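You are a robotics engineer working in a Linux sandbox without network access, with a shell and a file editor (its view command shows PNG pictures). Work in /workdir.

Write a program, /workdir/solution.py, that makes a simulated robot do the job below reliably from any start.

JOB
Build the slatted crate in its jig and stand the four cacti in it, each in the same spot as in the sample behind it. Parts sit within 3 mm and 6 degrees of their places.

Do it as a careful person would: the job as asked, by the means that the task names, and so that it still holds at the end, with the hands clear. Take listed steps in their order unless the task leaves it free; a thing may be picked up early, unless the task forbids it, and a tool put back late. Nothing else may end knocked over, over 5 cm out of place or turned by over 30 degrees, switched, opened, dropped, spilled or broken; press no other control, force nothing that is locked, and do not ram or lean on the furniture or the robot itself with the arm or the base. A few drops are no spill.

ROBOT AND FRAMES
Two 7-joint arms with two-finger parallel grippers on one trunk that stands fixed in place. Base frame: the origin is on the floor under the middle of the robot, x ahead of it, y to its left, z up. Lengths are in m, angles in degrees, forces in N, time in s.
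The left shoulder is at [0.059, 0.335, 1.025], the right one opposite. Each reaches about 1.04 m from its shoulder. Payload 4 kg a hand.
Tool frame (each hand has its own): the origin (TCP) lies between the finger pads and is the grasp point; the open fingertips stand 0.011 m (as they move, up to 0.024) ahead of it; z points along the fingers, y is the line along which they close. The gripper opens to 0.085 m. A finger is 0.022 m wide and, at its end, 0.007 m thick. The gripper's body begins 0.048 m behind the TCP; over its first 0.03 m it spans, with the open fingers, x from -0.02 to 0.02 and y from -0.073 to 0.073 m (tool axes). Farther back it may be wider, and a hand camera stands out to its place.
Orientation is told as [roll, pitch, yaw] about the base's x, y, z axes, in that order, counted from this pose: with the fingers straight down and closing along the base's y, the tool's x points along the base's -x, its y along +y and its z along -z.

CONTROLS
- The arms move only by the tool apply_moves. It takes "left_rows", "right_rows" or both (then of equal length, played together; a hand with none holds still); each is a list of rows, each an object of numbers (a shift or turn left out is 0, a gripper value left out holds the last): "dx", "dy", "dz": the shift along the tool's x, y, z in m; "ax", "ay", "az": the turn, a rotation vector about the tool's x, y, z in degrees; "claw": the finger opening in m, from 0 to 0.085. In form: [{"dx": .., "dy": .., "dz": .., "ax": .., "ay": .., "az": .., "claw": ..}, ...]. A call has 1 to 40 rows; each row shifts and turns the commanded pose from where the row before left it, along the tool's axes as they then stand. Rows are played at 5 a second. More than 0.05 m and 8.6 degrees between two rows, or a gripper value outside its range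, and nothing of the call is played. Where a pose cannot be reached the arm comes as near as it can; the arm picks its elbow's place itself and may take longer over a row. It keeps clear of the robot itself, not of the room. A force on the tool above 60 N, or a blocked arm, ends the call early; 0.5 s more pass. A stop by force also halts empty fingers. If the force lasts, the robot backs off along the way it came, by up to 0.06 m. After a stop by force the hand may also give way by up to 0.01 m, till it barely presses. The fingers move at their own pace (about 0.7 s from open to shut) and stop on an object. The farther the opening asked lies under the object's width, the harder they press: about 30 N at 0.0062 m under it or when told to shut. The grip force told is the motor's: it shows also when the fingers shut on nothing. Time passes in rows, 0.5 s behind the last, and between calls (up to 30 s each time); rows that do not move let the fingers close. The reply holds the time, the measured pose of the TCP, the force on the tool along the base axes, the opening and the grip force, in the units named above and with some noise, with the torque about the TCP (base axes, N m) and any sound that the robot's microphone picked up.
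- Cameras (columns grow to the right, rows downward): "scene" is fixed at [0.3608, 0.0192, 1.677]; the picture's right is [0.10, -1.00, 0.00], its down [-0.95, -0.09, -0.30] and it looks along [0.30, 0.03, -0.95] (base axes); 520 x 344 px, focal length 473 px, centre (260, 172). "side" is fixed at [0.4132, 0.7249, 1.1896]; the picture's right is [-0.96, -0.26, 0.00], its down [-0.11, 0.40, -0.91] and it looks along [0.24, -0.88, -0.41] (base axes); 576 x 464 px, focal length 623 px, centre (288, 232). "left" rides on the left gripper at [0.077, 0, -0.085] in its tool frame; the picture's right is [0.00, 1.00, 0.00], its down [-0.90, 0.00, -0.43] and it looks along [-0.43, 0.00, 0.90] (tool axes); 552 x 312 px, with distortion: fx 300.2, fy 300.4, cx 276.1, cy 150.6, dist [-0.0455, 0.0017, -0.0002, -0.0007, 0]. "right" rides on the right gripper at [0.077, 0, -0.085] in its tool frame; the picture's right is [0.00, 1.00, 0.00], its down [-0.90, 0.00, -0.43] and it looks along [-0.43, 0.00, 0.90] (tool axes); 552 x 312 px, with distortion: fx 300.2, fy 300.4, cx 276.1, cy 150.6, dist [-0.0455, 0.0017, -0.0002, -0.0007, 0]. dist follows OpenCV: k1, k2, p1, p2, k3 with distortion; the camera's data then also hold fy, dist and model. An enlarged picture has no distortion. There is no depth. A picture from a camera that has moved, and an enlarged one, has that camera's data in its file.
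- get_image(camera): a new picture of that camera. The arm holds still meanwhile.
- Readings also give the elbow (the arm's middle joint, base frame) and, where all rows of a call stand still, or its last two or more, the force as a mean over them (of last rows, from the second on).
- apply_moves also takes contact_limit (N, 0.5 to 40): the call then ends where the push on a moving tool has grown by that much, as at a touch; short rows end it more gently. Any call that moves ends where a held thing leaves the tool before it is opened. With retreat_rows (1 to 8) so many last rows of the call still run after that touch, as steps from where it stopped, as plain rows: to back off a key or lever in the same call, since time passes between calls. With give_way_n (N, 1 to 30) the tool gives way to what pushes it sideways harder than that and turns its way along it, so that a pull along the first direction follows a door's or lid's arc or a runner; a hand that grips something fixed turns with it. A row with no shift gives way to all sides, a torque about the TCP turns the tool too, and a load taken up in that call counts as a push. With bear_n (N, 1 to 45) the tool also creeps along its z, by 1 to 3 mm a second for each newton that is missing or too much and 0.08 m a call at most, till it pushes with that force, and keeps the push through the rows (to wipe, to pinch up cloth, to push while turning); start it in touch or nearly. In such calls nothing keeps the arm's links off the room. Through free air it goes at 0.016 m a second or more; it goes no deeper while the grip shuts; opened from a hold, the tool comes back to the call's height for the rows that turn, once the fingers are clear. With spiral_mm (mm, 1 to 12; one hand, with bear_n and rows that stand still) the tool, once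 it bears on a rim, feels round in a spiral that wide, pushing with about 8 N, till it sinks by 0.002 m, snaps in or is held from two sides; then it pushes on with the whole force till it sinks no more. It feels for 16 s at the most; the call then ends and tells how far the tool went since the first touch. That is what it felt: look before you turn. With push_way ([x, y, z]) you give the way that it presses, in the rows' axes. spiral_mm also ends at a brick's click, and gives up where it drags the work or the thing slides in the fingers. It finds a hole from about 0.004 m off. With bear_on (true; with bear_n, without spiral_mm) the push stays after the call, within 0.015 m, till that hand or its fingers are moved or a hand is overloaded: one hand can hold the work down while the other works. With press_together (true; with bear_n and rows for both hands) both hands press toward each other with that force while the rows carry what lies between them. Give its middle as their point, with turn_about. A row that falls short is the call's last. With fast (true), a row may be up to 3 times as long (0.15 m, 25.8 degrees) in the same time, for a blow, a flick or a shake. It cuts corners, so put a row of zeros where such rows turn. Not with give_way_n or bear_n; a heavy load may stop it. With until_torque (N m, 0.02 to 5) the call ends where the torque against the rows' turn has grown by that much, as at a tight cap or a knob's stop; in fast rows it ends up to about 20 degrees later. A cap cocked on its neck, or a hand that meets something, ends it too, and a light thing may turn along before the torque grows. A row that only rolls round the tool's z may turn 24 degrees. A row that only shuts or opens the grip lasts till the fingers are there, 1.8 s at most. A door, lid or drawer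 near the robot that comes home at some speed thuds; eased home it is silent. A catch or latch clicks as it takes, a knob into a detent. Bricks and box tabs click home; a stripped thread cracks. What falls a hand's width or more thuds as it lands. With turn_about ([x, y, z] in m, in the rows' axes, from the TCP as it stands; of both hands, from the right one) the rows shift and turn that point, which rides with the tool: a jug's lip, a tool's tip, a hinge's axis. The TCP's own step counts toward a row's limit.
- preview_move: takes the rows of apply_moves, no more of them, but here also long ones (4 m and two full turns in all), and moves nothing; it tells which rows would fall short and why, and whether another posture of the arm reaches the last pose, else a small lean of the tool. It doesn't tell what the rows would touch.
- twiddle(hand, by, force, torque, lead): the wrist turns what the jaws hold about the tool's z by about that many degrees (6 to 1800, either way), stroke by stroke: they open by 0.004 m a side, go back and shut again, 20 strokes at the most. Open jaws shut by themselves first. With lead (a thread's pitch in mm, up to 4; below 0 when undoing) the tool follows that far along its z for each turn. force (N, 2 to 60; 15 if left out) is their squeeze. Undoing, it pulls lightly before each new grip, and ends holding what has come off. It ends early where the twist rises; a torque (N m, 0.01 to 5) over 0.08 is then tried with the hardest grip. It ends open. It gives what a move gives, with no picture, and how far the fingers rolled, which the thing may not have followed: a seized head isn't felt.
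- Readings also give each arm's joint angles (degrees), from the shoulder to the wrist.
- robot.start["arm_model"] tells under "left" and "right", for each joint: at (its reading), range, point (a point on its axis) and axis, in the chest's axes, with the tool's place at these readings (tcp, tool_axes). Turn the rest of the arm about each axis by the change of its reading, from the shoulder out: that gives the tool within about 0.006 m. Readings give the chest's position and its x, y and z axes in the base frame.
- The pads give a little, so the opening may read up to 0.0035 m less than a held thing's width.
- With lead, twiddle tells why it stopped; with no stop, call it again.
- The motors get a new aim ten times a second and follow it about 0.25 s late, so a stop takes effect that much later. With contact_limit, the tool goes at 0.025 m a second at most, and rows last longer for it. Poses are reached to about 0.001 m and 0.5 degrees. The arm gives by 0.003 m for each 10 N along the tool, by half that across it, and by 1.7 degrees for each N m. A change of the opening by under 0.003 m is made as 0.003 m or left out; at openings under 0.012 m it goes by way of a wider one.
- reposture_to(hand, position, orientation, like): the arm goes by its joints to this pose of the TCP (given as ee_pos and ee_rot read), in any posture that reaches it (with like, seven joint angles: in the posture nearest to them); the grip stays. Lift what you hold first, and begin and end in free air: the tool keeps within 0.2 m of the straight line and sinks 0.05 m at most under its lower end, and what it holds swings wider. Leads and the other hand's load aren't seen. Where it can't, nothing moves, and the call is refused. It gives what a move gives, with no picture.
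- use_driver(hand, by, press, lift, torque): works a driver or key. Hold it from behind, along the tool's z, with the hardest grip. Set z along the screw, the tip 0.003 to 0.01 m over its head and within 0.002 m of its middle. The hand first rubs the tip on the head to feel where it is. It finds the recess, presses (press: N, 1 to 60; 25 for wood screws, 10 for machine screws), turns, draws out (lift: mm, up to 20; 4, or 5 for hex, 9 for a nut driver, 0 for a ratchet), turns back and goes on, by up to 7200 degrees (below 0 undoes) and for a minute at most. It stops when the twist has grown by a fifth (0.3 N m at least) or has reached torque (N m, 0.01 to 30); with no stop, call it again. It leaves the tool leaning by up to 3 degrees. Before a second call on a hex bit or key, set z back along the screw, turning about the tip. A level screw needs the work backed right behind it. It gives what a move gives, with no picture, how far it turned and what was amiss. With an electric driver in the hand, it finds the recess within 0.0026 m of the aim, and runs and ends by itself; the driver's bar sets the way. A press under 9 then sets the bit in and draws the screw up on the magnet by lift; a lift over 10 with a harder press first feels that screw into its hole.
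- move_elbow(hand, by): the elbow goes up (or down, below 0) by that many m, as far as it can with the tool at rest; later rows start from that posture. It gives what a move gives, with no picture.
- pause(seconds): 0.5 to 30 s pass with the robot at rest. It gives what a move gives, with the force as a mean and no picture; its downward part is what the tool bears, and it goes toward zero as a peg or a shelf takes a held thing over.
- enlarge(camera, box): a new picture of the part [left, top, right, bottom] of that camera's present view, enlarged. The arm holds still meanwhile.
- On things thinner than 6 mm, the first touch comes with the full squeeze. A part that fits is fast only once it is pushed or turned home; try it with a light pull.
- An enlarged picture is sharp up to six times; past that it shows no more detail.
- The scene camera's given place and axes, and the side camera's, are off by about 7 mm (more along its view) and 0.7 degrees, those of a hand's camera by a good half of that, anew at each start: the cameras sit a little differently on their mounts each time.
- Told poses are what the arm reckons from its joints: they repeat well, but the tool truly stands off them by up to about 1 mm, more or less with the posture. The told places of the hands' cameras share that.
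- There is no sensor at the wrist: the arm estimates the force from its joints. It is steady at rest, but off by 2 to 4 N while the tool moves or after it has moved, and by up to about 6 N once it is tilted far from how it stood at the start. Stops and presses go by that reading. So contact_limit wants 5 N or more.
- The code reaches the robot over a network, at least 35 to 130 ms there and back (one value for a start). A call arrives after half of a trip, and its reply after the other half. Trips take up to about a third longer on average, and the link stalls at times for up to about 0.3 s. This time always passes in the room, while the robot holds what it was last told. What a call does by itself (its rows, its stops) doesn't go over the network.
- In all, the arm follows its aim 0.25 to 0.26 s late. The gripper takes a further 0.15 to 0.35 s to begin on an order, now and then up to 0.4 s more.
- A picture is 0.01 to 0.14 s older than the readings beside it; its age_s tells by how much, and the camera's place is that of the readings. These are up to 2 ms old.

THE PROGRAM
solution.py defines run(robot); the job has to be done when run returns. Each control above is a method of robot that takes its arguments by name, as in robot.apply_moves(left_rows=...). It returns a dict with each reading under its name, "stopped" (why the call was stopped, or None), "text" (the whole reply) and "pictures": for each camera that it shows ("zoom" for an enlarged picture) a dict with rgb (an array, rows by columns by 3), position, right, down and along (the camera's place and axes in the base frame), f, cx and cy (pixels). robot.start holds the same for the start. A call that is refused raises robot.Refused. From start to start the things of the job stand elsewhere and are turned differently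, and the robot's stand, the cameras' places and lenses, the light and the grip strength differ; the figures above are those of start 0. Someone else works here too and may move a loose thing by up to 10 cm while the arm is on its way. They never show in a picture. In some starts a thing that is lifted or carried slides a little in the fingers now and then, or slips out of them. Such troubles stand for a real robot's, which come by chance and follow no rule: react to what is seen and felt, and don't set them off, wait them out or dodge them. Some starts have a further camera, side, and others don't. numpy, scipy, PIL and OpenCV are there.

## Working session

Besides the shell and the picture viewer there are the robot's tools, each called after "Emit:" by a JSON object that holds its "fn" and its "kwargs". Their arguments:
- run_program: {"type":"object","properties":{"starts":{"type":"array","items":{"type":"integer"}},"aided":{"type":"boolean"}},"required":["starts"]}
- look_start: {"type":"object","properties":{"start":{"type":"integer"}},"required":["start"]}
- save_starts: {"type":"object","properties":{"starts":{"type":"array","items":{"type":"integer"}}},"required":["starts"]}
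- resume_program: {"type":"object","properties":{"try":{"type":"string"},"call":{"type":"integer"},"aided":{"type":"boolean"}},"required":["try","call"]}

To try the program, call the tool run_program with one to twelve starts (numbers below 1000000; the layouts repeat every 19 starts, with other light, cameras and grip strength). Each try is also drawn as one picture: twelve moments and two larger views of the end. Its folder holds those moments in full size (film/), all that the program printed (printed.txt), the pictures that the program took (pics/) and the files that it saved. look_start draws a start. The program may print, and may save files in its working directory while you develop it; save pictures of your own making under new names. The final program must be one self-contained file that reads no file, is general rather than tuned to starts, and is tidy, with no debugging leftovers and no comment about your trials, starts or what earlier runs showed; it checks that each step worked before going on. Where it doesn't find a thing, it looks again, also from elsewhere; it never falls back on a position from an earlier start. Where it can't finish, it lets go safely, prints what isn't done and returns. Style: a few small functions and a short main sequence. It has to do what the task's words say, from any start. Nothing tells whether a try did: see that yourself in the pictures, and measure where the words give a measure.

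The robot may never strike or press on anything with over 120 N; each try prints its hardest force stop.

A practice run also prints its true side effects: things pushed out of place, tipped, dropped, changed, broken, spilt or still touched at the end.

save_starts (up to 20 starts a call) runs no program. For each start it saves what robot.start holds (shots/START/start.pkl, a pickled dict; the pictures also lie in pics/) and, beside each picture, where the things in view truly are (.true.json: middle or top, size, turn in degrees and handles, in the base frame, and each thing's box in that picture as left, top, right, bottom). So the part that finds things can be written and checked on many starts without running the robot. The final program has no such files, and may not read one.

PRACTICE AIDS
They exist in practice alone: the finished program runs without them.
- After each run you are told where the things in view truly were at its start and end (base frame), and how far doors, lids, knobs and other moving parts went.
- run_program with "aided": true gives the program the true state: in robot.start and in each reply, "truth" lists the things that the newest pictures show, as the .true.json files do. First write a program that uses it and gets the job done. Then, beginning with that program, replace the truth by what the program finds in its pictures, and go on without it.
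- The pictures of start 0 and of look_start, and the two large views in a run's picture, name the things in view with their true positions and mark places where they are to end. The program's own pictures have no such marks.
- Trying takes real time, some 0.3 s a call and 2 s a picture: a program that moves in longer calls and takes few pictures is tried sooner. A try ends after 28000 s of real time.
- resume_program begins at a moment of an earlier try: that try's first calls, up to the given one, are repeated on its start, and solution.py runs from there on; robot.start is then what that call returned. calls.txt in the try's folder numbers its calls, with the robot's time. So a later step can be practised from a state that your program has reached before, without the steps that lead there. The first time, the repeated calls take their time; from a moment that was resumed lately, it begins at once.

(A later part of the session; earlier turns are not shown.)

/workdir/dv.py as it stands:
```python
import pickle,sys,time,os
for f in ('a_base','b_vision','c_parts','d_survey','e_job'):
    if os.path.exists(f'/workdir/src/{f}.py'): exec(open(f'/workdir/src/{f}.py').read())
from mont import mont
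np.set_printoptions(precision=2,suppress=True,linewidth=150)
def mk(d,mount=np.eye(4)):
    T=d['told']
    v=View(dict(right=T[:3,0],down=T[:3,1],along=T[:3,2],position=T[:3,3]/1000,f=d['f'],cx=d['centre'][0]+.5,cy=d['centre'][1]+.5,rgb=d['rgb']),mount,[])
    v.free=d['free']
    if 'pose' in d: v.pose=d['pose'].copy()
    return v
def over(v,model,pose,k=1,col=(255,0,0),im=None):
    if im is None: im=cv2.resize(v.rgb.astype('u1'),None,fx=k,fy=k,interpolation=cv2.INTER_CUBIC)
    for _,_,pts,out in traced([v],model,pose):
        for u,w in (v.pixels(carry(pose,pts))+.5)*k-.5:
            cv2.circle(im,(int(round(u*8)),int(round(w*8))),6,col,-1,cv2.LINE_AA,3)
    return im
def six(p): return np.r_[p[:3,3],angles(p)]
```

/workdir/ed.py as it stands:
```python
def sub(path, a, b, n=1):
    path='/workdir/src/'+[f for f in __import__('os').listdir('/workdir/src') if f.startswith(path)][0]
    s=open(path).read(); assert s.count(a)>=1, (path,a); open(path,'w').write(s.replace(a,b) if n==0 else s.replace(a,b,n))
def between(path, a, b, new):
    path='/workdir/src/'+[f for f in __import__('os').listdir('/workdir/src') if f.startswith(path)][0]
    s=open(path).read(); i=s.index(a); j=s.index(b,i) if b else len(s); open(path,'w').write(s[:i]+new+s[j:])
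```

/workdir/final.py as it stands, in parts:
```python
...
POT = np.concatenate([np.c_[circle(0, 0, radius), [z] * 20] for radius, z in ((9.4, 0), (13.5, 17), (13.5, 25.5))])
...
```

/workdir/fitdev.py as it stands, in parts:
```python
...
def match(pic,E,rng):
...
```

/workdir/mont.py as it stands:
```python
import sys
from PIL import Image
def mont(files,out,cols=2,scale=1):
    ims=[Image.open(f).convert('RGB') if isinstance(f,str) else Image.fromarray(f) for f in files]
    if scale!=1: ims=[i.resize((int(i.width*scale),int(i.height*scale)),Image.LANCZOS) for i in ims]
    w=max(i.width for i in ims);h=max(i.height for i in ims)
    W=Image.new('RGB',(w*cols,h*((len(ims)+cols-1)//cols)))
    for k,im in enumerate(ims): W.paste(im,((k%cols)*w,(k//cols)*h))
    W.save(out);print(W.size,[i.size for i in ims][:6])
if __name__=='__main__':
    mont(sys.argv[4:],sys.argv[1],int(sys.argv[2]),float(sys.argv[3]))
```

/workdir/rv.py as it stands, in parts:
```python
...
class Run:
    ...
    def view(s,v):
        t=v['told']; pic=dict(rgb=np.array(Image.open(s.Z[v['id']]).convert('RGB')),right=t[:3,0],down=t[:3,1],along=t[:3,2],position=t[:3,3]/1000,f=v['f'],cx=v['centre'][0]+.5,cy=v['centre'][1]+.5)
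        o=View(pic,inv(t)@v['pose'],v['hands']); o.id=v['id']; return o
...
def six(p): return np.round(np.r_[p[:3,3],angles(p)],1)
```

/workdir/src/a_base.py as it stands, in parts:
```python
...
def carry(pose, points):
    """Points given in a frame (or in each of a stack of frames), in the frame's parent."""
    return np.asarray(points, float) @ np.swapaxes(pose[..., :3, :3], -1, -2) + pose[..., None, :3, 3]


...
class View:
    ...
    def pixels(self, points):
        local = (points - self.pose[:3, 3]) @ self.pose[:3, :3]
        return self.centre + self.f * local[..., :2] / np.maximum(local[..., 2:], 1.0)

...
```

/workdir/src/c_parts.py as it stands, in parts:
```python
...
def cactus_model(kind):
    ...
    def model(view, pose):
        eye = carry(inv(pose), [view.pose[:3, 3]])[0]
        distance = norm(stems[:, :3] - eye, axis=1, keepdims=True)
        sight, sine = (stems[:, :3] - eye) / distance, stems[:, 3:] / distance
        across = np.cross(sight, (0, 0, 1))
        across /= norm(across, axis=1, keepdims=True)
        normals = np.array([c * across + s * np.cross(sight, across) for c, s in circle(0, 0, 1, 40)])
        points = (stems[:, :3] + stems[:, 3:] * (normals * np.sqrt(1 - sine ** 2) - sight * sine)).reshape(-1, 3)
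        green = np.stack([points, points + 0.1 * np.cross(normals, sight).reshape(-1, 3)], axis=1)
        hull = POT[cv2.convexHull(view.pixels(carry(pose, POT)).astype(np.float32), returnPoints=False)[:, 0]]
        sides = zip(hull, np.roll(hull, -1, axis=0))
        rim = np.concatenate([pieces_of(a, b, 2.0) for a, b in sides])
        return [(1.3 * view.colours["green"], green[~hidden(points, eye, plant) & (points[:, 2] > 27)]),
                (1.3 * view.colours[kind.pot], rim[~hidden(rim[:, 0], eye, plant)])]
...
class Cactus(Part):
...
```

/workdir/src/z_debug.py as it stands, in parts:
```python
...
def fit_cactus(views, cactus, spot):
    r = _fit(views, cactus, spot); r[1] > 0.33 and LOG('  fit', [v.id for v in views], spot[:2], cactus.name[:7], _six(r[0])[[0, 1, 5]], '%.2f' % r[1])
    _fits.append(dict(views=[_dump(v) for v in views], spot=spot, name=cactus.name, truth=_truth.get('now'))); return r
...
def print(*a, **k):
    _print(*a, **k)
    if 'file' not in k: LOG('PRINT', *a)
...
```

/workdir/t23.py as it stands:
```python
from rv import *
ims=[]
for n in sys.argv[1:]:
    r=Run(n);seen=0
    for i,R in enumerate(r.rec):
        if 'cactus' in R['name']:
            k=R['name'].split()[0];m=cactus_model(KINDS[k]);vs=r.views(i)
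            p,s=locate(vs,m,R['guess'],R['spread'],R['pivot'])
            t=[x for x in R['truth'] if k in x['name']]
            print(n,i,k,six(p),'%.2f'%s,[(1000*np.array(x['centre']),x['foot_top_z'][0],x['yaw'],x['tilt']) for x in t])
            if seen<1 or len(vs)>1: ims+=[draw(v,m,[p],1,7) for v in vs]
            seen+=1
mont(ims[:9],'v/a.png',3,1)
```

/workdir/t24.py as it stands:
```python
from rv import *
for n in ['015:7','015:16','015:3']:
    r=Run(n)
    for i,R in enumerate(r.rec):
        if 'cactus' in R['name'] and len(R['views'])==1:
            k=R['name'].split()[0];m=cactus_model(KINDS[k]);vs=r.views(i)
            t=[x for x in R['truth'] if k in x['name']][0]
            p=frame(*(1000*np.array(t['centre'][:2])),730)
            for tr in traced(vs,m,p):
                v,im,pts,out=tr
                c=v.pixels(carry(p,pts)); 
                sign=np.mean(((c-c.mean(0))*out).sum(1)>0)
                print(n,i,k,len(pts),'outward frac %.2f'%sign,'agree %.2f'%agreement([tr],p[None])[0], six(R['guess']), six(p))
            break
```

View /workdir/v/a.png

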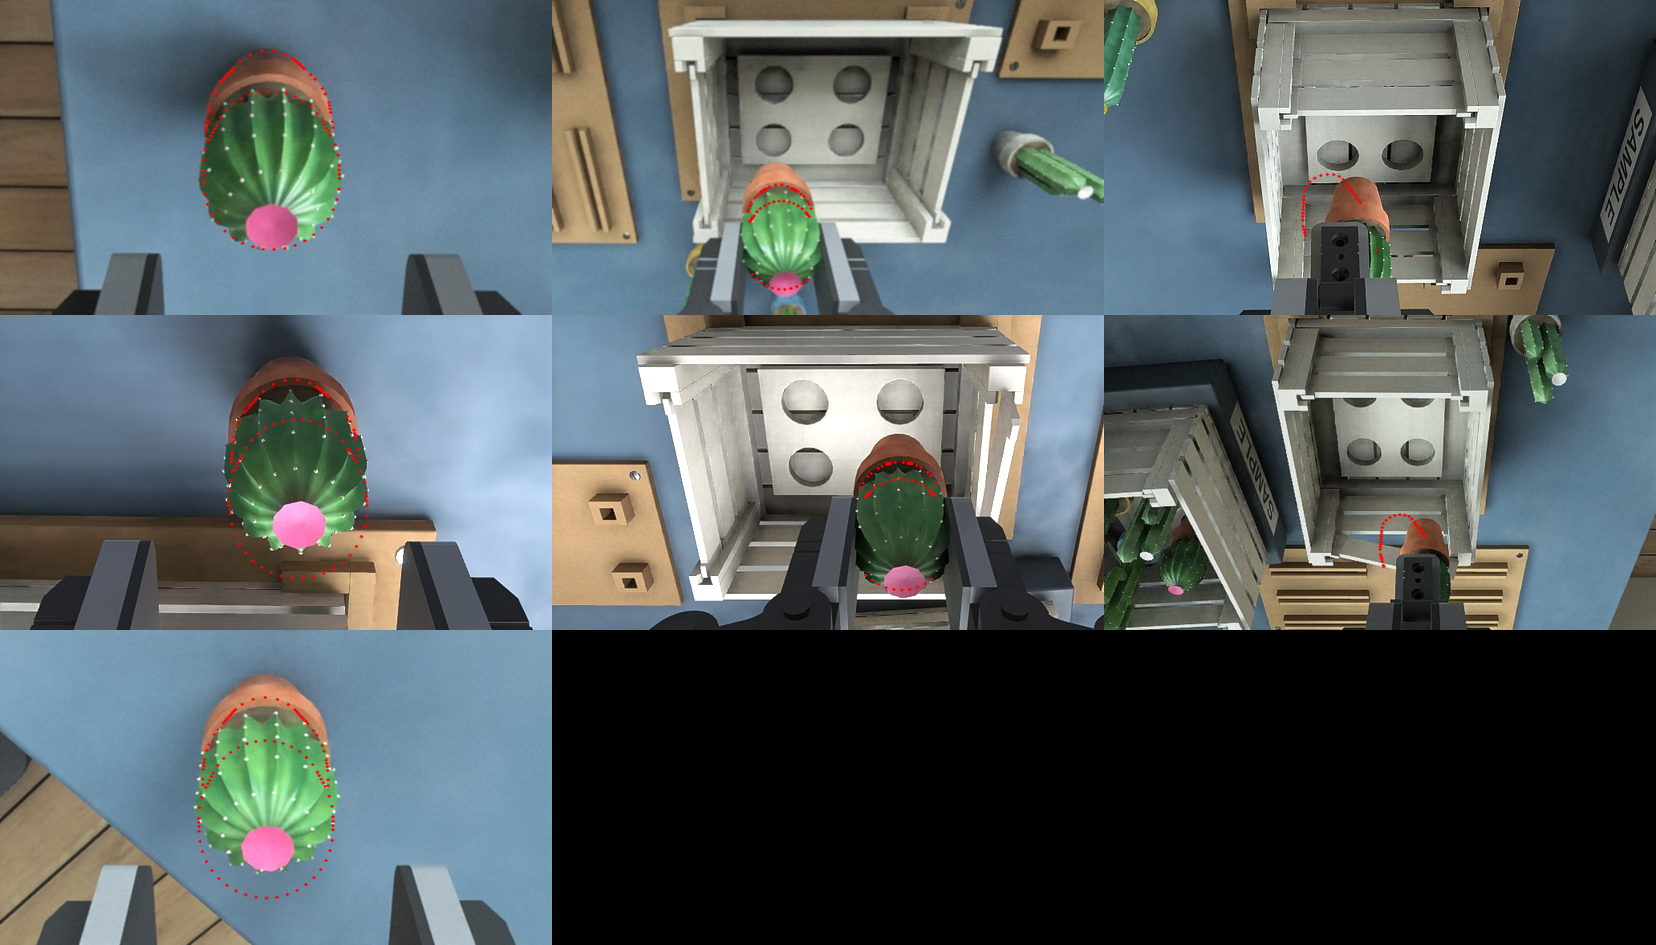

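```bash
cd /workdir; python3 - <<'E'
from ed import *
sub('c','''        hull = POT[cv2.convexHull(view.pixels(carry(pose, POT)).astype(np.float32), returnPoints=False)[:, 0]]
''','''        pot = view.pixels(carry(pose, POT)).astype(np.float32)
        hull = POT[cv2.convexHull(pot, clockwise=True, returnPoints=False)[:, 0]]
''')
E
python3 t24.py; python3 t23.py 015:7 015:16 015:3
```

```text
015:7 93 barrel 54 outward frac 1.00 agree 0.73 [530.4 -91.2 730.   -0.    0.    0.6] [529. -92. 730.   0.   0.   0.]
015:7 93 barrel 40 outward frac 1.00 agree 0.81 [530.4 -91.2 730.   -0.    0.    0.6] [529. -92. 730.   0.   0.   0.]
015:16 82 barrel 54 outward frac 1.00 agree 0.55 [579.  108.6 730.    0.    0.    0.7] [577. 111. 730.   0.   0.   0.]
015:16 82 barrel 40 outward frac 1.00 agree 0.76 [579.  108.6 730.    0.    0.    0.7] [577. 111. 730.   0.   0.   0.]
015:3 139 barrel 54 outward frac 1.00 agree 0.74 [ 529.4 -147.7  730.    -0.     0.     1.4] [ 529. -147.  730.    0.    0.    0.]
015:3 139 barrel 41 outward frac 1.00 agree 0.81 [ 529.4 -147.7  730.    -0.     0.     1.4] [ 529. -147.  730.    0.    0.    0.]
015:7 93 barrel [529.2 -91.1 730.1  -0.    0.1  -0.1] 0.82 [(array([529., -92., 760.]), 0.73, 3.0, 0)]
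015:7 94 barrel [529.2 -91.  730.1  -0.    0.1  -4.2] 0.79 [(array([529., -92., 760.]), 0.73, 3.0, 0)]
015:7 97 barrel [668.2 -16.7 815.2   1.    0.4 -88.5] 0.83 [(array([669., -18., 845.]), 0.815, -85.0, 2)]
015:16 82 barrel [577.1 112.1 730.1  -0.1  -0.   -0.4] 0.87 [(array([577., 111., 760.]), 0.73, 159.0, 0)]
015:16 83 barrel [576.9 111.9 730.   -0.1  -0.1   1.9] 0.86 [(array([577., 111., 760.]), 0.73, 159.0, 0)]
015:16 84 barrel [576.7 112.  729.9  -0.   -0.1  -1. ] 0.84 [(array([577., 111., 760.]), 0.73, 159.0, 0)]
015:16 87 barrel [655.5  82.2 815.7  -0.6   1.   -3.5] 0.55 [(array([656.,  82., 845.]), 0.815, 158.0, 1)]
015:3 139 barrel [ 528.6 -146.5  730.1   -0.     0.1   -2.3] 0.82 [(array([ 529., -147.,  760.]), 0.73, -141.0, 0)]
015:3 140 barrel [ 528.6 -146.4  730.1   -0.     0.    -1.1] 0.81 [(array([ 529., -147.,  760.]), 0.73, -141.0, 0)]
015:3 141 barrel [ 528.5 -146.5  730.    -0.     0.1   -6.3] 0.83 [(array([ 529., -147.,  760.]), 0.73, -141.0, 0)]
015:3 142 barrel [ 528.6 -146.4  730.    -0.1    0.1   -3.1] 0.81 [(array([ 529., -147.,  760.]), 0.73, -141.0, 0)]
015:3 143 barrel [ 528.6 -146.4  730.    -0.1   -0.    -2.2] 0.81 [(array([ 529., -147.,  760.]), 0.73, -141.0, 0)]
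015:3 144 barrel [ 528.7 -146.6  730.1   -0.1    0.    -2.9] 0.82 [(array([ 529., -147.,  760.]), 0.73, -141.0, 0)]
(1656, 945) [(552, 315), (552, 315), (552, 315), (552, 315), (552, 315), (552, 315)]
```

View /workdir/v/a.png

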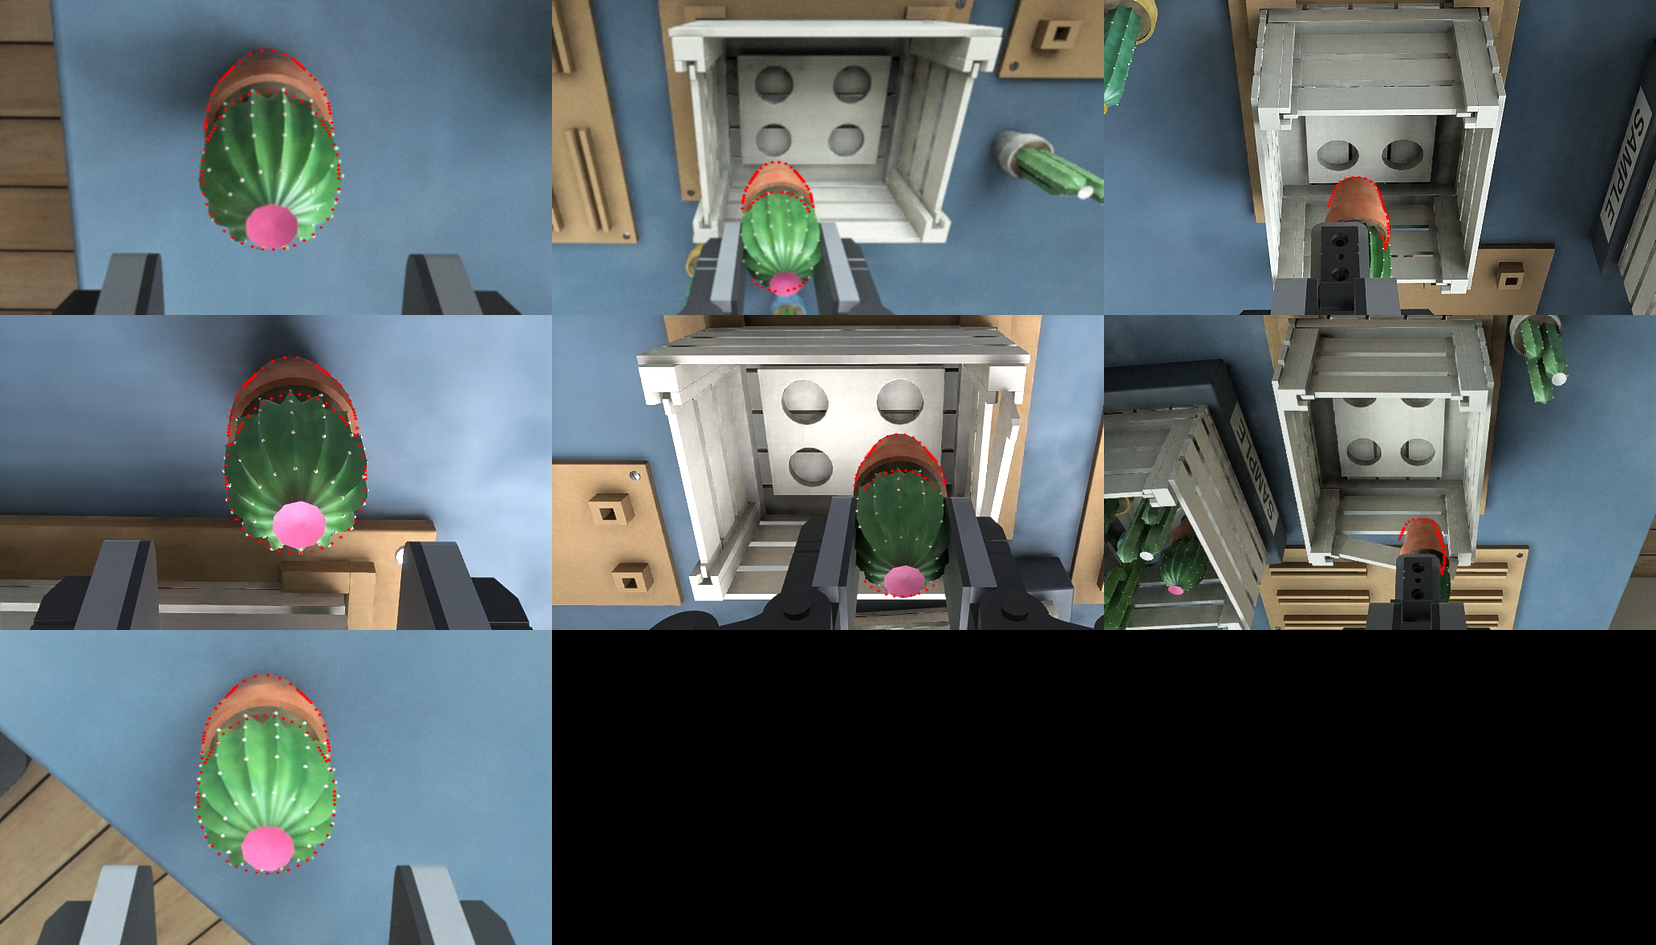

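```bash
cd /workdir; cat > t25.py <<'E'
from rv import *
import time
for n in sys.argv[1:]:
    r=Run(n); F=r.fits
    for j in range(0,len(F),4):
        grp=F[j:j+4]; vs=[r.view(v) for v in grp[0]['views']]; spot=grp[0]['spot']
        T=[x for x in grp[0]['truth'] if 'cactus' in x['name']]
        x=min(T,key=lambda x:norm(1000*np.array(x['centre'][:2])-spot[:2])) if T else None
        out=[];t=time.time()
        for f in grp:
            c=Cactus(f['name'].split()[0],None); p,s=fit_cactus(vs,c,spot); out.append((s,c.name[:4],six(p)[[0,1,5]]))
        out.sort(key=lambda o:-o[0])
        print(n,spot[:2],x and (x['name'][:12],1000*np.array(x['centre'][:2]),x['yaw']),'|',out[0][2],' '.join('%s %.2f'%(o[1],o[0]) for o in out),'%.1fs'%(time.time()-t))
E
python3 t25.py 015:7 015:16 015:3 015:14
```

```text
015:7 [519. -33.] ('big potted s', array([519., -30.]), -167.0) | [ 521.2  -30.4 -164.6] sagu 0.80 clus 0.32 colu 0.24 barr 0.21 3.2s
015:7 [522. -96.] ('big potted b', array([529., -92.]), 3.0) | [530.5 -91.3   5.4] barr 0.85 clus 0.24 colu 0.17 sagu 0.16 3.0s
015:7 [570.  30.] ('big potted c', array([566.,  32.]), -39.0) | [568.3  31.7   4.4] colu 0.74 clus 0.33 sagu 0.31 barr 0.20 2.9s
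015:7 [ 657. -171.] ('big potted c', array([ 653., -175.]), -149.0) | [ 655.5 -174.1 -150.7] clus 0.87 sagu 0.26 colu 0.25 barr 0.24 2.9s
015:7 [831. 411.] ('big potted c', array([566.,  32.]), -39.0) | [833.1 412.8 -93.6] clus 0.23 barr 0.20 colu 0.07 sagu 0.05 1.8s
015:7 [963.  -3.] ('big potted c', array([ 653., -175.]), -149.0) | [ 961.5   -9.2 -173.5] clus 0.23 colu 0.14 sagu 0.13 barr 0.11 2.6s
015:7 [969. -72.] ('big potted c', array([ 653., -175.]), -149.0) | [955.4 -69.8 131.5] clus 0.30 barr 0.23 sagu 0.20 colu 0.17 2.7s
015:16 [570. 108.] ('big potted b', array([577., 111.]), 159.0) | [579.6 109.9   0.8] barr 0.68 sagu 0.23 clus 0.23 colu 0.09 3.1s
015:16 [ 585. -216.] ('big potted s', array([ 582., -210.]), 175.0) | [ 581.8 -211.9  174.8] sagu 0.77 clus 0.34 colu 0.29 barr 0.20 2.7s
015:16 [594. -12.] ('big potted c', array([597.,  -6.]), -15.0) | [598.   -7.8  -8.6] clus 0.80 sagu 0.27 barr 0.22 colu 0.22 2.9s
015:16 [ 627. -123.] ('big potted c', array([ 624., -123.]), -45.0) | [ 624.4 -125.5   -7.9] colu 0.79 sagu 0.29 clus 0.27 barr 0.23 2.7s
015:16 [906. 162.] ('big potted b', array([577., 111.]), 159.0) | [895.5 165.1  29.1] clus 0.29 barr 0.14 colu 0.06 sagu 0.06 2.7s
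015:16 [912. 123.] ('big potted b', array([577., 111.]), 159.0) | [902.9 124.5  95.8] clus 0.33 barr 0.27 colu 0.19 sagu 0.13 2.6s
015:16 [915. 198.] ('big potted b', array([577., 111.]), 159.0) | [911.  194.1  -3.3] barr 0.15 clus 0.14 sagu 0.06 colu 0.03 2.6s
015:16 [570. 108.] ('big potted b', array([577., 111.]), 159.0) | [579.  110.5   3.1] barr 0.72 clus 0.28 sagu 0.22 colu 0.12 3.0s
015:16 [ 585. -216.] ('big potted s', array([ 582., -210.]), 175.0) | [ 581.7 -211.9  174.3] sagu 0.80 clus 0.34 colu 0.29 barr 0.20 2.7s
015:16 [594.  -9.] ('big potted c', array([597.,  -6.]), -15.0) | [598.3  -7.9 -11.6] clus 0.82 sagu 0.28 barr 0.24 colu 0.23 2.8s
015:16 [ 627. -126.] ('big potted c', array([ 624., -123.]), -45.0) | [ 624.5 -125.4   -7.3] colu 0.79 clus 0.35 sagu 0.29 barr 0.21 2.7s
015:16 [900. 168.] ('big potted b', array([577., 111.]), 159.0) | [898.2 170.7 -18.1] clus 0.31 sagu 0.18 barr 0.14 colu 0.14 2.7s
015:16 [909. 120.] ('big potted b', array([577., 111.]), 159.0) | [905.2 129.   -1.7] barr 0.27 colu 0.20 clus 0.19 sagu 0.12 2.6s
015:16 [912. 195.] ('big potted b', array([577., 111.]), 159.0) | [902.1 188.3  86.3] clus 0.23 barr 0.15 sagu 0.07 colu 0.04 2.5s
015:3 [ 522. -150.] ('big potted b', array([ 529., -147.]), -141.0) | [ 529.8 -148.1   -7.9] barr 0.76 sagu 0.26 clus 0.26 colu 0.23 2.9s
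015:3 [522. 168.] ('big potted c', array([521., 162.]), -138.0) | [524.8 162.6  -4.7] colu 0.49 clus 0.39 barr 0.24 sagu 0.18 2.8s
015:3 [534.  27.] ('big potted s', array([528.,  32.]), -56.0) | [529.5  29.7 -53.9] sagu 0.77 colu 0.32 clus 0.27 barr 0.25 2.7s
015:3 [648. -54.] ('big potted c', array([644., -49.]), -152.0) | [ 644.8  -49.9 -155.5] clus 0.84 colu 0.25 barr 0.24 sagu 0.13 2.7s
015:3 [936.  84.] ('big potted c', array([644., -49.]), -152.0) | [ 925.6   86.8 -145.4] sagu 0.33 clus 0.26 barr 0.25 colu 0.24 2.6s
015:3 [954. 135.] ('big potted c', array([644., -49.]), -152.0) | [949.1 141.  -54.2] clus 0.30 sagu 0.18 colu 0.14 barr 0.10 2.7s
015:3 [972. 153.] ('big potted c', array([644., -49.]), -152.0) | [968.7 162.7 108.9] clus 0.18 barr 0.14 sagu 0.11 colu 0.06 2.9s
015:3 [ 522. -150.] ('big potted b', array([ 529., -147.]), -141.0) | [ 529.8 -148.2   -5.9] barr 0.77 clus 0.32 sagu 0.26 colu 0.20 3.3s
015:3 [522. 165.] ('big potted c', array([521., 162.]), -138.0) | [524.9 162.5  -3.4] colu 0.50 clus 0.38 barr 0.22 sagu 0.18 3.2s
015:3 [534.  27.] ('big potted s', array([528.,  32.]), -56.0) | [529.7  29.5 -52.9] sagu 0.76 clus 0.36 colu 0.33 barr 0.25 2.9s
015:3 [648. -54.] ('big potted c', array([644., -49.]), -152.0) | [ 645.4  -50.1 -154.4] clus 0.84 barr 0.23 colu 0.23 sagu 0.13 3.0s
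015:3 [936.  87.] ('big potted c', array([644., -49.]), -152.0) | [926.4  89.4  41.7] clus 0.36 sagu 0.32 colu 0.24 barr 0.24 2.8s
015:3 [948. 147.] ('big potted c', array([644., -49.]), -152.0) | [945.2 136.6 -53.4] clus 0.31 sagu 0.19 colu 0.14 barr 0.12 3.0s
015:3 [975. 147.] ('big potted c', array([644., -49.]), -152.0) | [964.3 157.8  81.3] clus 0.20 barr 0.14 sagu 0.08 colu 0.08 2.9s
015:3 [ 522. -150.] ('big potted b', array([ 529., -147.]), -141.0) | [ 529.6 -148.2    4.9] barr 0.78 clus 0.30 sagu 0.21 colu 0.20 3.1s
015:3 [522. 165.] ('big potted c', array([521., 162.]), -138.0) | [525.  162.6  -0.8] colu 0.48 clus 0.35 barr 0.22 sagu 0.18 3.1s
015:3 [534.  27.] ('big potted s', array([528.,  32.]), -56.0) | [529.8  29.5 -58.8] sagu 0.74 clus 0.40 colu 0.34 barr 0.25 3.1s
015:3 [648. -54.] ('big potted c', array([644., -49.]), -152.0) | [ 645.3  -50.4 -150.9] clus 0.81 colu 0.24 barr 0.23 sagu 0.13 3.2s
015:3 [933.  84.] ('big potted c', array([644., -49.]), -152.0) | [ 928.3   91.9 -131.8] clus 0.32 sagu 0.29 colu 0.28 barr 0.23 3.0s
015:3 [942. 132.] ('big potted c', array([644., -49.]), -152.0) | [936.6 130.7  88.1] clus 0.32 sagu 0.19 colu 0.14 barr 0.13 3.1s
015:3 [975. 147.] ('big potted c', array([644., -49.]), -152.0) | [964.5 158.   83.5] clus 0.23 barr 0.14 sagu 0.09 colu 0.06 3.2s
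015:3 [ 522. -150.] ('big potted b', array([ 529., -147.]), -141.0) | [ 529.8 -148.    -7.2] barr 0.76 sagu 0.22 colu 0.20 clus 0.20 3.5s
015:3 [522. 165.] ('big potted c', array([521., 162.]), -138.0) | [525.  162.6  -4.9] colu 0.47 clus 0.36 sagu 0.30 barr 0.24 3.2s
015:3 [534.  30.] ('big potted s', array([528.,  32.]), -56.0) | [529.6  29.2 -55.3] sagu 0.76 clus 0.36 colu 0.28 barr 0.25 3.2s
015:3 [648. -54.] ('big potted c', array([644., -49.]), -152.0) | [ 645.3  -50.4 -153.4] clus 0.82 colu 0.25 barr 0.24 sagu 0.13 3.4s
015:3 [933.  87.] ('big potted c', array([644., -49.]), -152.0) | [929.2  92.2  85. ] clus 0.30 sagu 0.30 colu 0.28 barr 0.23 3.0s
015:3 [945. 132.] ('big potted c', array([644., -49.]), -152.0) | [937.  131.   86.4] clus 0.32 sagu 0.19 colu 0.14 barr 0.12 3.1s
015:3 [975. 147.] ('big potted c', array([644., -49.]), -152.0) | [964.5 157.9  83.4] clus 0.22 barr 0.14 sagu 0.10 colu 0.07 3.0s
015:3 [ 522. -153.] ('big potted b', array([ 529., -147.]), -141.0) | [ 529.9 -148.2   -5.2] barr 0.77 sagu 0.30 clus 0.27 colu 0.20 3.2s
015:3 [522. 168.] ('big potted c', array([521., 162.]), -138.0) | [524.9 162.5   2.3] colu 0.51 clus 0.39 sagu 0.29 barr 0.21 3.0s
015:3 [534.  30.] ('big potted s', array([528.,  32.]), -56.0) | [529.5  29.5 -57.7] sagu 0.76 clus 0.35 colu 0.29 barr 0.25 3.0s
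015:3 [645. -54.] ('big potted c', array([644., -49.]), -152.0) | [ 644.8  -50.5 -152.8] clus 0.82 colu 0.25 barr 0.24 sagu 0.13 3.2s
015:3 [939.  87.] ('big potted c', array([644., -49.]), -152.0) | [ 926.3   86.4 -145.3] sagu 0.33 clus 0.32 colu 0.24 barr 0.24 3.0s
015:3 [951. 135.] ('big potted c', array([644., -49.]), -152.0) | [942.5 134.8 -52. ] clus 0.30 sagu 0.19 colu 0.14 barr 0.13 3.1s
015:3 [975. 147.] ('big potted c', array([644., -49.]), -152.0) | [964.3 158.2  85.6] clus 0.23 barr 0.13 sagu 0.09 colu 0.06 3.1s
015:3 [ 522. -150.] ('big potted b', array([ 529., -147.]), -141.0) | [ 529.5 -148.1    6. ] barr 0.78 clus 0.32 sagu 0.23 colu 0.22 3.4s
015:3 [522. 165.] ('big potted c', array([521., 162.]), -138.0) | [525.  162.5  -1.3] colu 0.49 clus 0.38 sagu 0.29 barr 0.21 3.4s
015:3 [534.  30.] ('big potted s', array([528.,  32.]), -56.0) | [529.7  29.  -54.8] sagu 0.74 clus 0.35 colu 0.28 barr 0.25 3.2s
015:3 [645. -54.] ('big potted c', array([644., -49.]), -152.0) | [ 645.4  -50.  -154.3] clus 0.84 colu 0.25 barr 0.23 sagu 0.13 3.4s
015:3 [933.  87.] ('big potted c', array([644., -49.]), -152.0) | [929.8  92.6  85.1] clus 0.31 sagu 0.29 colu 0.29 barr 0.24 3.1s
015:3 [936. 135.] ('big potted c', array([644., -49.]), -152.0) | [935.6 129.7  87.6] clus 0.32 sagu 0.20 colu 0.14 barr 0.12 3.1s
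015:3 [969. 150.] ('big potted c', array([644., -49.]), -152.0) | [968.2 159.4 125.6] clus 0.20 barr 0.14 sagu 0.10 colu 0.06 3.3s
015:3 [ 522. -150.] ('big potted b', array([ 529., -147.]), -141.0) | [ 529.6 -148.1   -7.3] barr 0.77 clus 0.31 sagu 0.23 colu 0.20 3.3s
015:3 [522. 165.] ('big potted c', array([521., 162.]), -138.0) | [525.3 162.7   0.1] colu 0.48 clus 0.37 sagu 0.29 barr 0.25 3.4s
015:3 [534.  27.] ('big potted s', array([528.,  32.]), -56.0) | [529.4  29.3 -55.8] sagu 0.76 clus 0.37 colu 0.29 barr 0.25 3.5s
015:3 [645. -54.] ('big potted c', array([644., -49.]), -152.0) | [ 645.   -50.4 -150.6] clus 0.84 colu 0.25 barr 0.24 sagu 0.13 3.3s
015:3 [936.  87.] ('big potted c', array([644., -49.]), -152.0) | [ 926.6   86.5 -145.1] sagu 0.32 clus 0.31 colu 0.24 barr 0.24 3.0s
015:3 [954. 135.] ('big potted c', array([644., -49.]), -152.0) | [ 943.9  135.1 -178.3] clus 0.28 sagu 0.19 colu 0.14 barr 0.12 3.2s
015:3 [972. 153.] ('big potted c', array([644., -49.]), -152.0) | [966.9 160.2 112.4] clus 0.21 barr 0.14 sagu 0.10 colu 0.06 3.2s
015:14 [558.  96.] ('big potted c', array([555.,  95.]), 87.0) | [554.6  96.5  10.1] colu 0.73 clus 0.42 sagu 0.32 barr 0.30 3.2s
015:14 [ 678. -198.] ('big potted b', array([ 683., -199.]), -130.0) | [ 683.5 -197.8    7. ] barr 0.82 colu 0.20 clus 0.19 sagu 0.10 3.2s
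015:14 [ 684. -111.] ('big potted c', array([ 687., -108.]), 166.0) | [ 687.2 -106.8  167.4] clus 0.74 colu 0.28 barr 0.27 sagu 0.22 3.3s
015:14 [762. -72.] ('big potted s', array([765., -73.]), -170.0) | [ 765.   -72.2 -171.4] sagu 0.72 clus 0.36 colu 0.26 barr 0.14 3.1s
015:14 [ 930. -147.] ('big potted s', array([765., -73.]), -170.0) | [ 934.1 -146.5    1.3] colu 0.39 clus 0.27 sagu 0.17 barr 0.13 2.9s
015:14 [ 963. -108.] ('big potted s', array([765., -73.]), -170.0) | [ 956.1 -106.  -111.3] clus 0.31 sagu 0.27 colu 0.26 barr 0.24 3.0s
015:14 [ 966. -162.] ('big potted s', array([765., -73.]), -170.0) | [ 953.4 -161.8  140.1] clus 0.24 barr 0.11 colu 0.07 sagu 0.07 2.8s
```

```bash
cd /workdir; cat tr.py; cat show.py; for s in 7 3 14 16; do echo == $s; python3 tr.py 015:$s side | cut -c1-150 | tail -n 14; done
```

```text
import sys,pickle,glob,numpy as np
d=glob.glob('runs/'+sys.argv[1].replace(':','*_start')+('' if ':' in sys.argv[1] else '*'))[0];R=pickle.load(open(d+'/rec.pkl','rb'))['rec']
keys=sys.argv[2].split(',');last=None
for i,r in enumerate(R):
    if not r['truth']: continue
    s=' | '.join('%s %s z%s t%s y%s'%(x['name'].split()[-2 if 'cactus' in x['name'] else -1],[round(1000*v) for v in x['centre']],[round(1000*v) for v in x['foot_top_z']],x['tilt'],x['yaw']) for x in r['truth'] if any(k in x['name'] for k in keys) and 600<1000*x['centre'][0]<760)
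    if s!=last: print(i,s)
    last=s
import sys,pickle,glob,cv2,numpy as np
from PIL import Image
from mont import mont
d=glob.glob('runs/'+sys.argv[1].replace(':','*_start')+('' if ':' in sys.argv[1] else '*'))[0];R=pickle.load(open(d+'/rec.pkl','rb'))['rec']
k=float(sys.argv[2]);cols=int(sys.argv[3]);ims=[]
Z=dict(zip([int(l.split()[0]) for l in open(d+'/calls.txt') if 'enlarge' in l],sorted(glob.glob(d+'/pics/*_zoom.png'),key=lambda f:int(f.split('/')[-1].split('_')[0]))))
def pic(i):
    im=np.array(Image.open(Z[i]).convert('RGB'));return cv2.resize(im,None,fx=k,fy=k,interpolation=cv2.INTER_CUBIC)
for a in sys.argv[4:]:
    if a[0]=='p': ims.append(pic(int(a[1:])));continue
    ids=[int(x) for x in a.split('+')]
    for v in R[ids[0]]['views']:
        im=pic(v['id'])
        for n,j in enumerate(ids):
          for i,px in R[j]['traces']:
            if i==v['id']:
                for u,w in(px+.5)*k-.5: cv2.circle(im,(int(u*8),int(w*8)),5,[(255,0,0),(0,80,255),(0,80,255)][n],-1,cv2.LINE_AA,3)
        ims.append(im)
mont(ims,'v/a.png',cols,1)
== 7
2 side [635, -40, 785] z[751, 819] t0 y90.0
3 side [635, -40, 785] z[750, 819] t0 y90.0
5 side [634, -40, 792] z[758, 826] t0 y90.0
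8 side [634, -39, 793] z[759, 827] t0 y90.0
9 side [634, -39, 793] z[759, 826] t0 y90.0
11 side [634, -39, 773] z[739, 807] t0 y90.0
14 side [634, -39, 773] z[739, 807] t0 y90.0 | side [721, -41, 791] z[757, 825] t0 y-90.0
17 side [633, -39, 773] z[739, 807] t0 y90.0 | side [721, -39, 774] z[739, 808] t1 y-90.0
24 side [634, -40, 773] z[739, 807] t0 y90.0 | side [722, -40, 774] z[739, 808] t1 y-90.0
41 side [634, -41, 773] z[739, 807] t0 y90.0 | side [722, -40, 773] z[739, 807] t0 y-90.0
48 side [634, -40, 773] z[739, 807] t0 y90.0 | side [722, -39, 773] z[739, 807] t0 y-90.0
59 side [634, -40, 773] z[739, 807] t0 y90.0 | side [722, -40, 773] z[739, 807] t0 y-90.0
71 side [634, -40, 773] z[739, 807] t0 y90.0 | side [722, -40, 773] z[739, 807] t0 y-89.0
91 side [634, -41, 773] z[739, 807] t0 y90.0 | side [722, -40, 773] z[739, 807] t0 y-90.0
== 3
23 side [634, 61, 773] z[739, 807] t0 y90.0 | side [721, 62, 791] z[757, 825] t1 y-90.0
24 side [634, 61, 773] z[739, 807] t0 y90.0 | side [721, 62, 790] z[757, 824] t1 y-90.0
26 side [634, 61, 773] z[739, 807] t0 y90.0 | side [722, 61, 791] z[757, 825] t1 y-90.0
29 side [634, 61, 773] z[739, 807] t0 y90.0 | side [722, 62, 790] z[756, 825] t1 y-90.0
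32 side [635, 61, 773] z[739, 807] t0 y90.0 | side [721, 60, 790] z[756, 825] t1 y-90.0
33 side [635, 61, 773] z[739, 807] t0 y90.0 | side [721, 60, 790] z[756, 824] t1 y-90.0
35 side [634, 60, 773] z[739, 807] t0 y90.0 | side [722, 61, 774] z[739, 808] t1 y-90.0
42 side [635, 60, 773] z[739, 807] t0 y90.0 | side [722, 60, 773] z[739, 807] t0 y-90.0
52 side [634, 60, 773] z[739, 807] t0 y90.0 | side [722, 60, 773] z[739, 807] t0 y-90.0
76 side [633, 61, 773] z[739, 807] t0 y90.0 | side [721, 61, 773] z[739, 807] t0 y-90.0
83 side [633, 60, 773] z[739, 807] t0 y90.0 | side [722, 60, 773] z[739, 807] t0 y-90.0
105 side [632, 61, 773] z[739, 807] t2 y90.0 | side [721, 61, 773] z[739, 807] t0 y-90.0
130 side [633, 60, 773] z[739, 807] t1 y90.0 | side [722, 61, 773] z[739, 807] t0 y-90.0
137 side [633, 60, 773] z[739, 807] t0 y90.0 | side [722, 61, 773] z[739, 807] t0 y-90.0
== 14
0 side [726, -185, 769] z[735, 803] t0 y-90.0
2 side [635, 11, 791] z[757, 825] t0 y90.0
5 side [635, 9, 791] z[757, 825] t1 y90.0
8 side [635, 10, 791] z[757, 825] t0 y90.0
11 side [635, 10, 792] z[758, 825] t0 y90.0
14 side [634, 9, 791] z[757, 826] t0 y90.0
15 side [634, 9, 792] z[757, 826] t0 y90.0
17 side [636, 10, 791] z[757, 825] t0 y90.0
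18 side [635, 10, 791] z[757, 825] t0 y90.0
20 side [636, 10, 791] z[757, 826] t1 y90.0
23 side [635, 10, 791] z[757, 824] t0 y90.0
26 side [636, 10, 792] z[758, 825] t0 y90.0
27 side [635, 10, 792] z[758, 825] t0 y90.0
29 side [636, 10, 792] z[758, 826] t0 y90.0
== 16
0 side [726, -135, 769] z[735, 803] t0 y-90.0
2 side [634, 60, 791] z[757, 824] t0 y90.0
5 side [635, 60, 773] z[739, 807] t0 y90.0
8 side [635, 60, 773] z[739, 807] t0 y90.0 | side [722, 60, 791] z[757, 825] t0 y-90.0
11 side [635, 60, 773] z[739, 807] t0 y90.0 | side [721, 59, 791] z[757, 825] t1 y-90.0
14 side [635, 60, 773] z[739, 807] t0 y90.0 | side [722, 60, 791] z[757, 825] t0 y-90.0
15 side [635, 60, 773] z[739, 807] t0 y90.0 | side [722, 60, 791] z[756, 825] t0 y-90.0
17 side [635, 60, 773] z[739, 807] t0 y90.0 | side [722, 60, 791] z[756, 825] t1 y-90.0
20 side [635, 60, 773] z[739, 807] t0 y90.0 | side [722, 61, 791] z[757, 825] t1 y-90.0
23 side [634, 60, 773] z[739, 807] t0 y90.0 | side [722, 60, 773] z[739, 807] t0 y-90.0
67 side [634, 59, 773] z[739, 807] t0 y90.0 | side [722, 59, 773] z[739, 807] t0 y-90.0
80 side [633, 59, 773] z[739, 807] t2 y90.0 | side [721, 59, 773] z[739, 807] t0 y-90.0
```

```bash
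cd /workdir; ls runs | tail -20; grep -v "  fit" runs/015_start7/log.txt | sed -n '1,75p' | cut -c1-210
```

```text
003_start11
004_start11
005_start11
006_start11
007_start4
008_start1
008_start3
009_start16
009_start18
010_start16
011_start16
012_start16
013_start16
014_start16
015_start14
015_start16
015_start3
015_start7
016_start14
017_start14
    8 find_fixture [680. -34. 730.   0.   0.   0.] 0.7991140115441698
   29 calibrate [678.8 -39.8 747.9  -0.   -0.    0.1]
   55 calibrate [678.2 -38.6 748.    0.   -0.   -0.3]
   72 find_fixture [688. 148. 730.   0.   0.   0.] 0.7802086741635293
   75 find_fixture [ 752. -238.  730.    0.    0.    0.] 0.6517837961213757
   82   L0 survey [49, 50] marks d [ 0.4  3.5 -0.  -0.  -0.   0.2] 0.95  
   89 read_sample [884.5 -75.2 761.    0.    0.    3. ] ('saguaro', 'column', 'barrel', 'cluster') 0.7394623547566659
  151 plan side 0.9 right [  -0.     5.  -269.8] [  0.    5.  -90.1] 3 [628.5 -39.2 806.9] 0.1s
  170   L1 look_ov [123] side d [-0.9 -2.3 -0.   0.  -0.1 -0.4] 0.94 [ 732.6 -233.6  803.     0.    -0.1  -90.2] true [ 727. -235.  769.] top 803 yaw -90.0 tilt 0
  174   #125 apply r 8 [ 732.1 -231.9  805.5] F [0.1, 0.7, 0.9] w 14.4 g 0.0   
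  176   #126 apply r  [ 732.8 -232.1  805.5] F [1.6, 0.5, 0.9] w 3.3 g 28.8   
  190   L2 sight [132] marks d [ 0.1  0.  -0.1  0.   0.  -0.3] 0.81  
  196   L3 sight [136] marks d [-0.1 -0.5  0.   0.  -0.   0.2] 0.51  
  196   L4 measure [132, 136] side d [-0.2  0.8 -7.1  0.   0.  -0.3] 0.88 [629.3 -38.6 817.6  -0.1   0.   90.2] true [635. -40. 785.] top 819 yaw 90.0 tilt 0
  197   L5 sight [138] marks d [ 0.1 -0.1 -0.2  0.   0.  -0.3] 0.81  
  197   L6 sight [139] marks d [ 0.1 -0.5  0.  -0.  -0.   0.2] 0.46  
  197   L7 measure [138, 139] side d [ 0.3  0.2 -0.5  0.  -0.2 -0.1] 0.90 [628.3 -39.  824.7   0.1   0.2  89.5] true [634. -40. 792.] top 826 yaw 90.0 tilt 0
  202   #142 apply r 7 [629.3 -40.6 824.4] F [-0.6, 1.4, 2.5] w 3.0 g 28.7 stopped in row 5 (right hand): the force on the tool changed by as much as was asked; the commanded pose now lies on the row's line, as
  203   L8 sight [144] marks d [ 0.1 -0.2 -0.1  0.   0.  -0.3] 0.80  
  203   L9 sight [145] marks d [-0.1 -0.4  0.  -0.  -0.   0.2] 0.45  
  203   L10 measure [144, 145] side d [ 0.1 -0.2  0.3  0.  -0.1  0.1] 0.90 [628.  -38.6 825.4  -0.   -0.   89.7] true [634. -39. 793.] top 826 yaw 90.0 tilt 0
  207   #148 apply r 7 [627.5 -40.  819.1] F [-1.3, 1.4, 1.2] w 3.0 g 28.9   
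  209   #149 apply r 7 [628.  -40.2 816. ] F [-1.5, 0.6, 6.1] w 3.3 g 29.3   
  212   #151 apply r  [627.8 -40.1 816.1] F [-0.5, 1.5, -0.9] w 12.9 g 0.1   
  213   L11 sight [153] marks d [ 0.3  0.2 -0.1  0.   0.  -0.5] 0.76  
  213   L12 sight [154] marks d [ 0.2 -0.   0.  -0.  -0.  -0. ] 0.42  
  218 plan side 3.2 right [  0.   20.  -89.8] [  0.   20.  -90.1] 3 [728.5 -39.3 806.9] 0.0s
  225   L13 look_ov [160] side d [-0.2 -1.   0.3  0.   0.1 -0.4] 0.99 [ 781.9 -234.2  803.3    0.     0.1  -90.2] true [ 775. -235.  769.] top 803 yaw -90.0 tilt 0
  229   #162 apply r 8 [ 781.3 -238.2  804.6] F [-3.0, 2.1, 2.2] w 12.9 g 0.1   
  231   #163 apply r  [ 781.4 -238.1  804.8] F [-2.5, 2.1, 2.6] w 3.0 g 29.4   
  242   L14 sight [169] marks d [ 0.5  0.7  0.5  0.  -0.  -0.4] 0.62  
  248   L15 sight [173] marks d [-0.2 -0.1 -0.3  0.  -0.1 -0.1] 0.83  
  248   L16 measure [169, 173] side d [ 0.4  0.5  0.4 -0.1 -0.2 -0.4] 0.97 [728.9 -40.1 825.8  -0.1  -0.3 -90.3] true [721. -41. 791.] top 825 yaw -90.0 tilt 0
  252   #176 apply r 7 [728.6 -42.4 810.7] F [-2.3, 3.3, 0.5] w 3.0 g 28.6   
  254   #177 apply r 7 [727.8 -42.4 809.9] F [-2.0, 2.7, 1.3] w 3.0 g 29.0 stopped in row 6 (right hand): the force on the tool changed by as much as was asked; the commanded pose now lies on the row's line, as
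  256   #178 apply r  [727.8 -42.5 809.8] F [-2.7, 3.3, 0.6] w 12.9 g 0.1   
  257   L17 sight [180] marks d [-0.9  0.9  0.4  0.  -0.  -0.1] 0.59  
  257   L18 sight [181] marks d [-1.   0.  -0.4  0.  -0.1  0.1] 0.71  
  262 plan end slat 0.0 right [   0.    6. -180.] [  -0.     6.  -180.1] 3 [678.4 -97.2 757.4] 0.1s
  271   L19 look_ov [187] end slat d [-5.2 -2.2  0.5  0.   0.1 -0.4] 0.98 [625.8 109.8 745.    0.    0.1  -0.4] true [626. 109. 744.] top 754 yaw -90.0 tilt 0
  271 plan end slat 0.0 right [  -0.     5.9 -180.4] [  -0.     6.  -180.1] 3 [678.4 -97.2 757.4] 0.1s
  272   L20 look_ov [189] end slat d [-0.  -0.   0.3  0.   0.1  0.1] 0.99 [625.8 109.7 745.2   0.    0.2  -0.2] true [626. 109. 744.] top 754 yaw -90.0 tilt 0
  276   #191 apply r 8 [625.9 109.6 768.8] F [-0.4, 2.7, -0.7] w 12.9 g 0.0   
  277   #192 apply r  [626.  109.7 768.8] F [-0.7, 3.3, -0.9] w 3.0 g 28.9   
  287   L21 sight [198] marks d [-0.7  0.4  0.7  0.  -0.  -0.2] 0.72  
  302   L22 sight [206] marks d [-0.5  2.1  1.9  0.1 -0.   0.1] 0.97  
  302   L23 measure [202, 206] end slat d [-0.8  0.3 -0.8 -0.4 -0.3 -0.7] 0.90 [564.  -97.5 862.1   0.5   0.3  -0.9] true [563. -98. 862.] top 872 yaw -90.0 tilt 0
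  312   #211 apply r 7 [677.7 -96.7 784.9] F [-1.0, 3.8, 0.7] w 3.0 g 29.0   
  314   #212 apply r 7 [677.7 -96.7 782. ] F [-0.6, 3.8, 1.4] w 3.0 g 28.4 stopped in row 7 (right hand): the force on the tool changed by as much as was asked; the commanded pose now lies on the row's line, as
  315   #213 apply r  [677.8 -96.7 781.9] F [-0.5, 3.8, 0.8] w 12.9 g 0.1   
  318   L24 sight [215] marks d [ 0.  -0.1  1.4  0.  -0.   0.3] 0.75  
  318   L25 sight [216] marks d [-0.3  1.8  2.5  0.1 -0.   0.6] 0.97  
  327 plan end slat 0.0 left [  0.   6. 180.] [ -0.    6.  179.9] 3 [678.6  18.8 757.4] 0.0s
  344   L26 look_ov [224] end slat d [-3.6 -3.   0.2 -0.   0.1  0.2] 0.99 [741.4 109.  744.7  -0.    0.1   0.2] true [740. 109. 744.] top 754 yaw -90.0 tilt 0
  344 plan end slat 0.0 left [  0.    5.9 180.2] [ -0.    6.  179.9] 3 [678.6  18.8 757.4] 0.0s
  345   L27 look_ov [226] end slat d [-0.2  0.1 -0.2 -0.  -0.1 -0.1] 0.99 [741.3 109.1 744.5  -0.   -0.    0.1] true [740. 109. 744.] top 754 yaw -90.0 tilt 0
  349   #228 apply l 8 [741.1 108.6 767.8] F [-3.5, -0.2, 0.0] w 14.4 g 0.0   
  350   #229 apply l  [741.1 108.9 768.3] F [-2.6, 2.0, 0.3] w 3.0 g 28.7   
  356   #232 apply l  [741.6 109.2 854.5] F [-1.4, -0.4, -1.2] w 0.0 g 26.0 stopped in row 5 (left hand): the held thing left the tool; the commanded pose is now the measured one stopped in row 5 (left hand): t
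  356 PRINT end slat: it slipped out of the fingers
  356 plan end slat 0.0 left [  0.    6.  180.1] [ -0.    6.  179.9] 3 [678.6  18.8 757.4] 0.0s
  361   L28 look_ov [236] end slat d [-0.6  0.4 -0.1 -0.  -0.   0. ] 0.98 [740.7 109.5 744.5  -0.   -0.1   0.1] true [739. 109. 745.] top 754 yaw -90.0 tilt 1
  365   #238 apply l 8 [740.  108.4 768.1] F [-1.2, 0.2, 0.8] w 14.1 g 0.0   
  367   #239 apply l  [740.2 108.9 768.2] F [-1.3, 2.0, 0.6] w 3.3 g 29.1   
  376   L29 sight [245] marks d [ 0.6 -0.9 -0.4  0.   0.   0.6] 0.79  
  391   L30 sight [253] marks d [-0.7 -1.8  3.3 -0.  -0.   0. ] 0.98  
  391   L31 measure [249, 253] end slat d [-1.4  0.  -2.9 -0.   1.3  0.1] 0.49 [565.9  18.6 859.3  -0.   -1.1  -0.1] true [563.  18. 862.] top 872 yaw -90.0 tilt 0
  395   L32 sight [257] marks d [ 0.8 -0.4 -0.4  0.1  0.   0.6] 0.76  
  399   L33 sight [262] marks d [-0.8 -1.9  3.2 -0.  -0.   0. ] 0.97  
  399   L34 measure [261, 262] end slat d [-0.   0.2  1.4  0.  -1.9 -0.1] 0.51 [563.   17.1 862.7   0.2   1.9   0.7] true [561.  17. 864.] top 875 yaw -89.0 tilt 1
  404   L35 sight [266] marks d [ 0.9 -0.8 -0.4  0.   0.   0.5] 0.83  
  408   L36 sight [271] marks d [-0.8 -1.9  3.3 -0.  -0.   0. ] 0.97  
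  408   L37 measure [270, 271] end slat d [-2.4  0.2 -1.   0.   0.2 -0. ] 0.31 [566.3  17.9 862.1  -0.   -0.1   0.6] true [561.  17. 864.] top 874 yaw -89.0 tilt 0
  413   L38 sight [275] marks d [ 0.8 -0.7 -0.4  0.   0.   0.5] 0.82  
  417   L39 sight [280] marks d [-0.7 -1.7  3.1 -0.  -0.   0. ] 0.97  
```

```bash
cd /workdir; for s in 7 3 16; do echo $s $(python3 - <<E
import re
L=[l for l in open('runs/015_start$s/log.txt') if re.match(r'\s*\d+\s+L\d+',l)]
print([L[i].split()[1] for i in range(1,len(L)-2) if 'sight' in L[i] and 'sight' in L[i+1] and 'measure' not in L[i+2]])
E
); done; grep -m1 "changed by as much" runs/015_start7/log.txt | cut -c150-700
```

```text
7 ['L11', 'L17', 'L24', 'L41', 'L48', 'L65', 'L71', 'L91']
3 ['L8', 'L35', 'L42', 'L76', 'L83', 'L105', 'L130', 'L137']
16 ['L5', 'L23', 'L30', 'L43', 'L50', 'L57', 'L67', 'L80']
 was asked; the commanded pose now lies on the row's line, as far along as the tool got stopped in row 5 (right hand): the force on the tool changed by as much as was asked; the commanded pose now lies on the row's line, as far along as the tool got 
```

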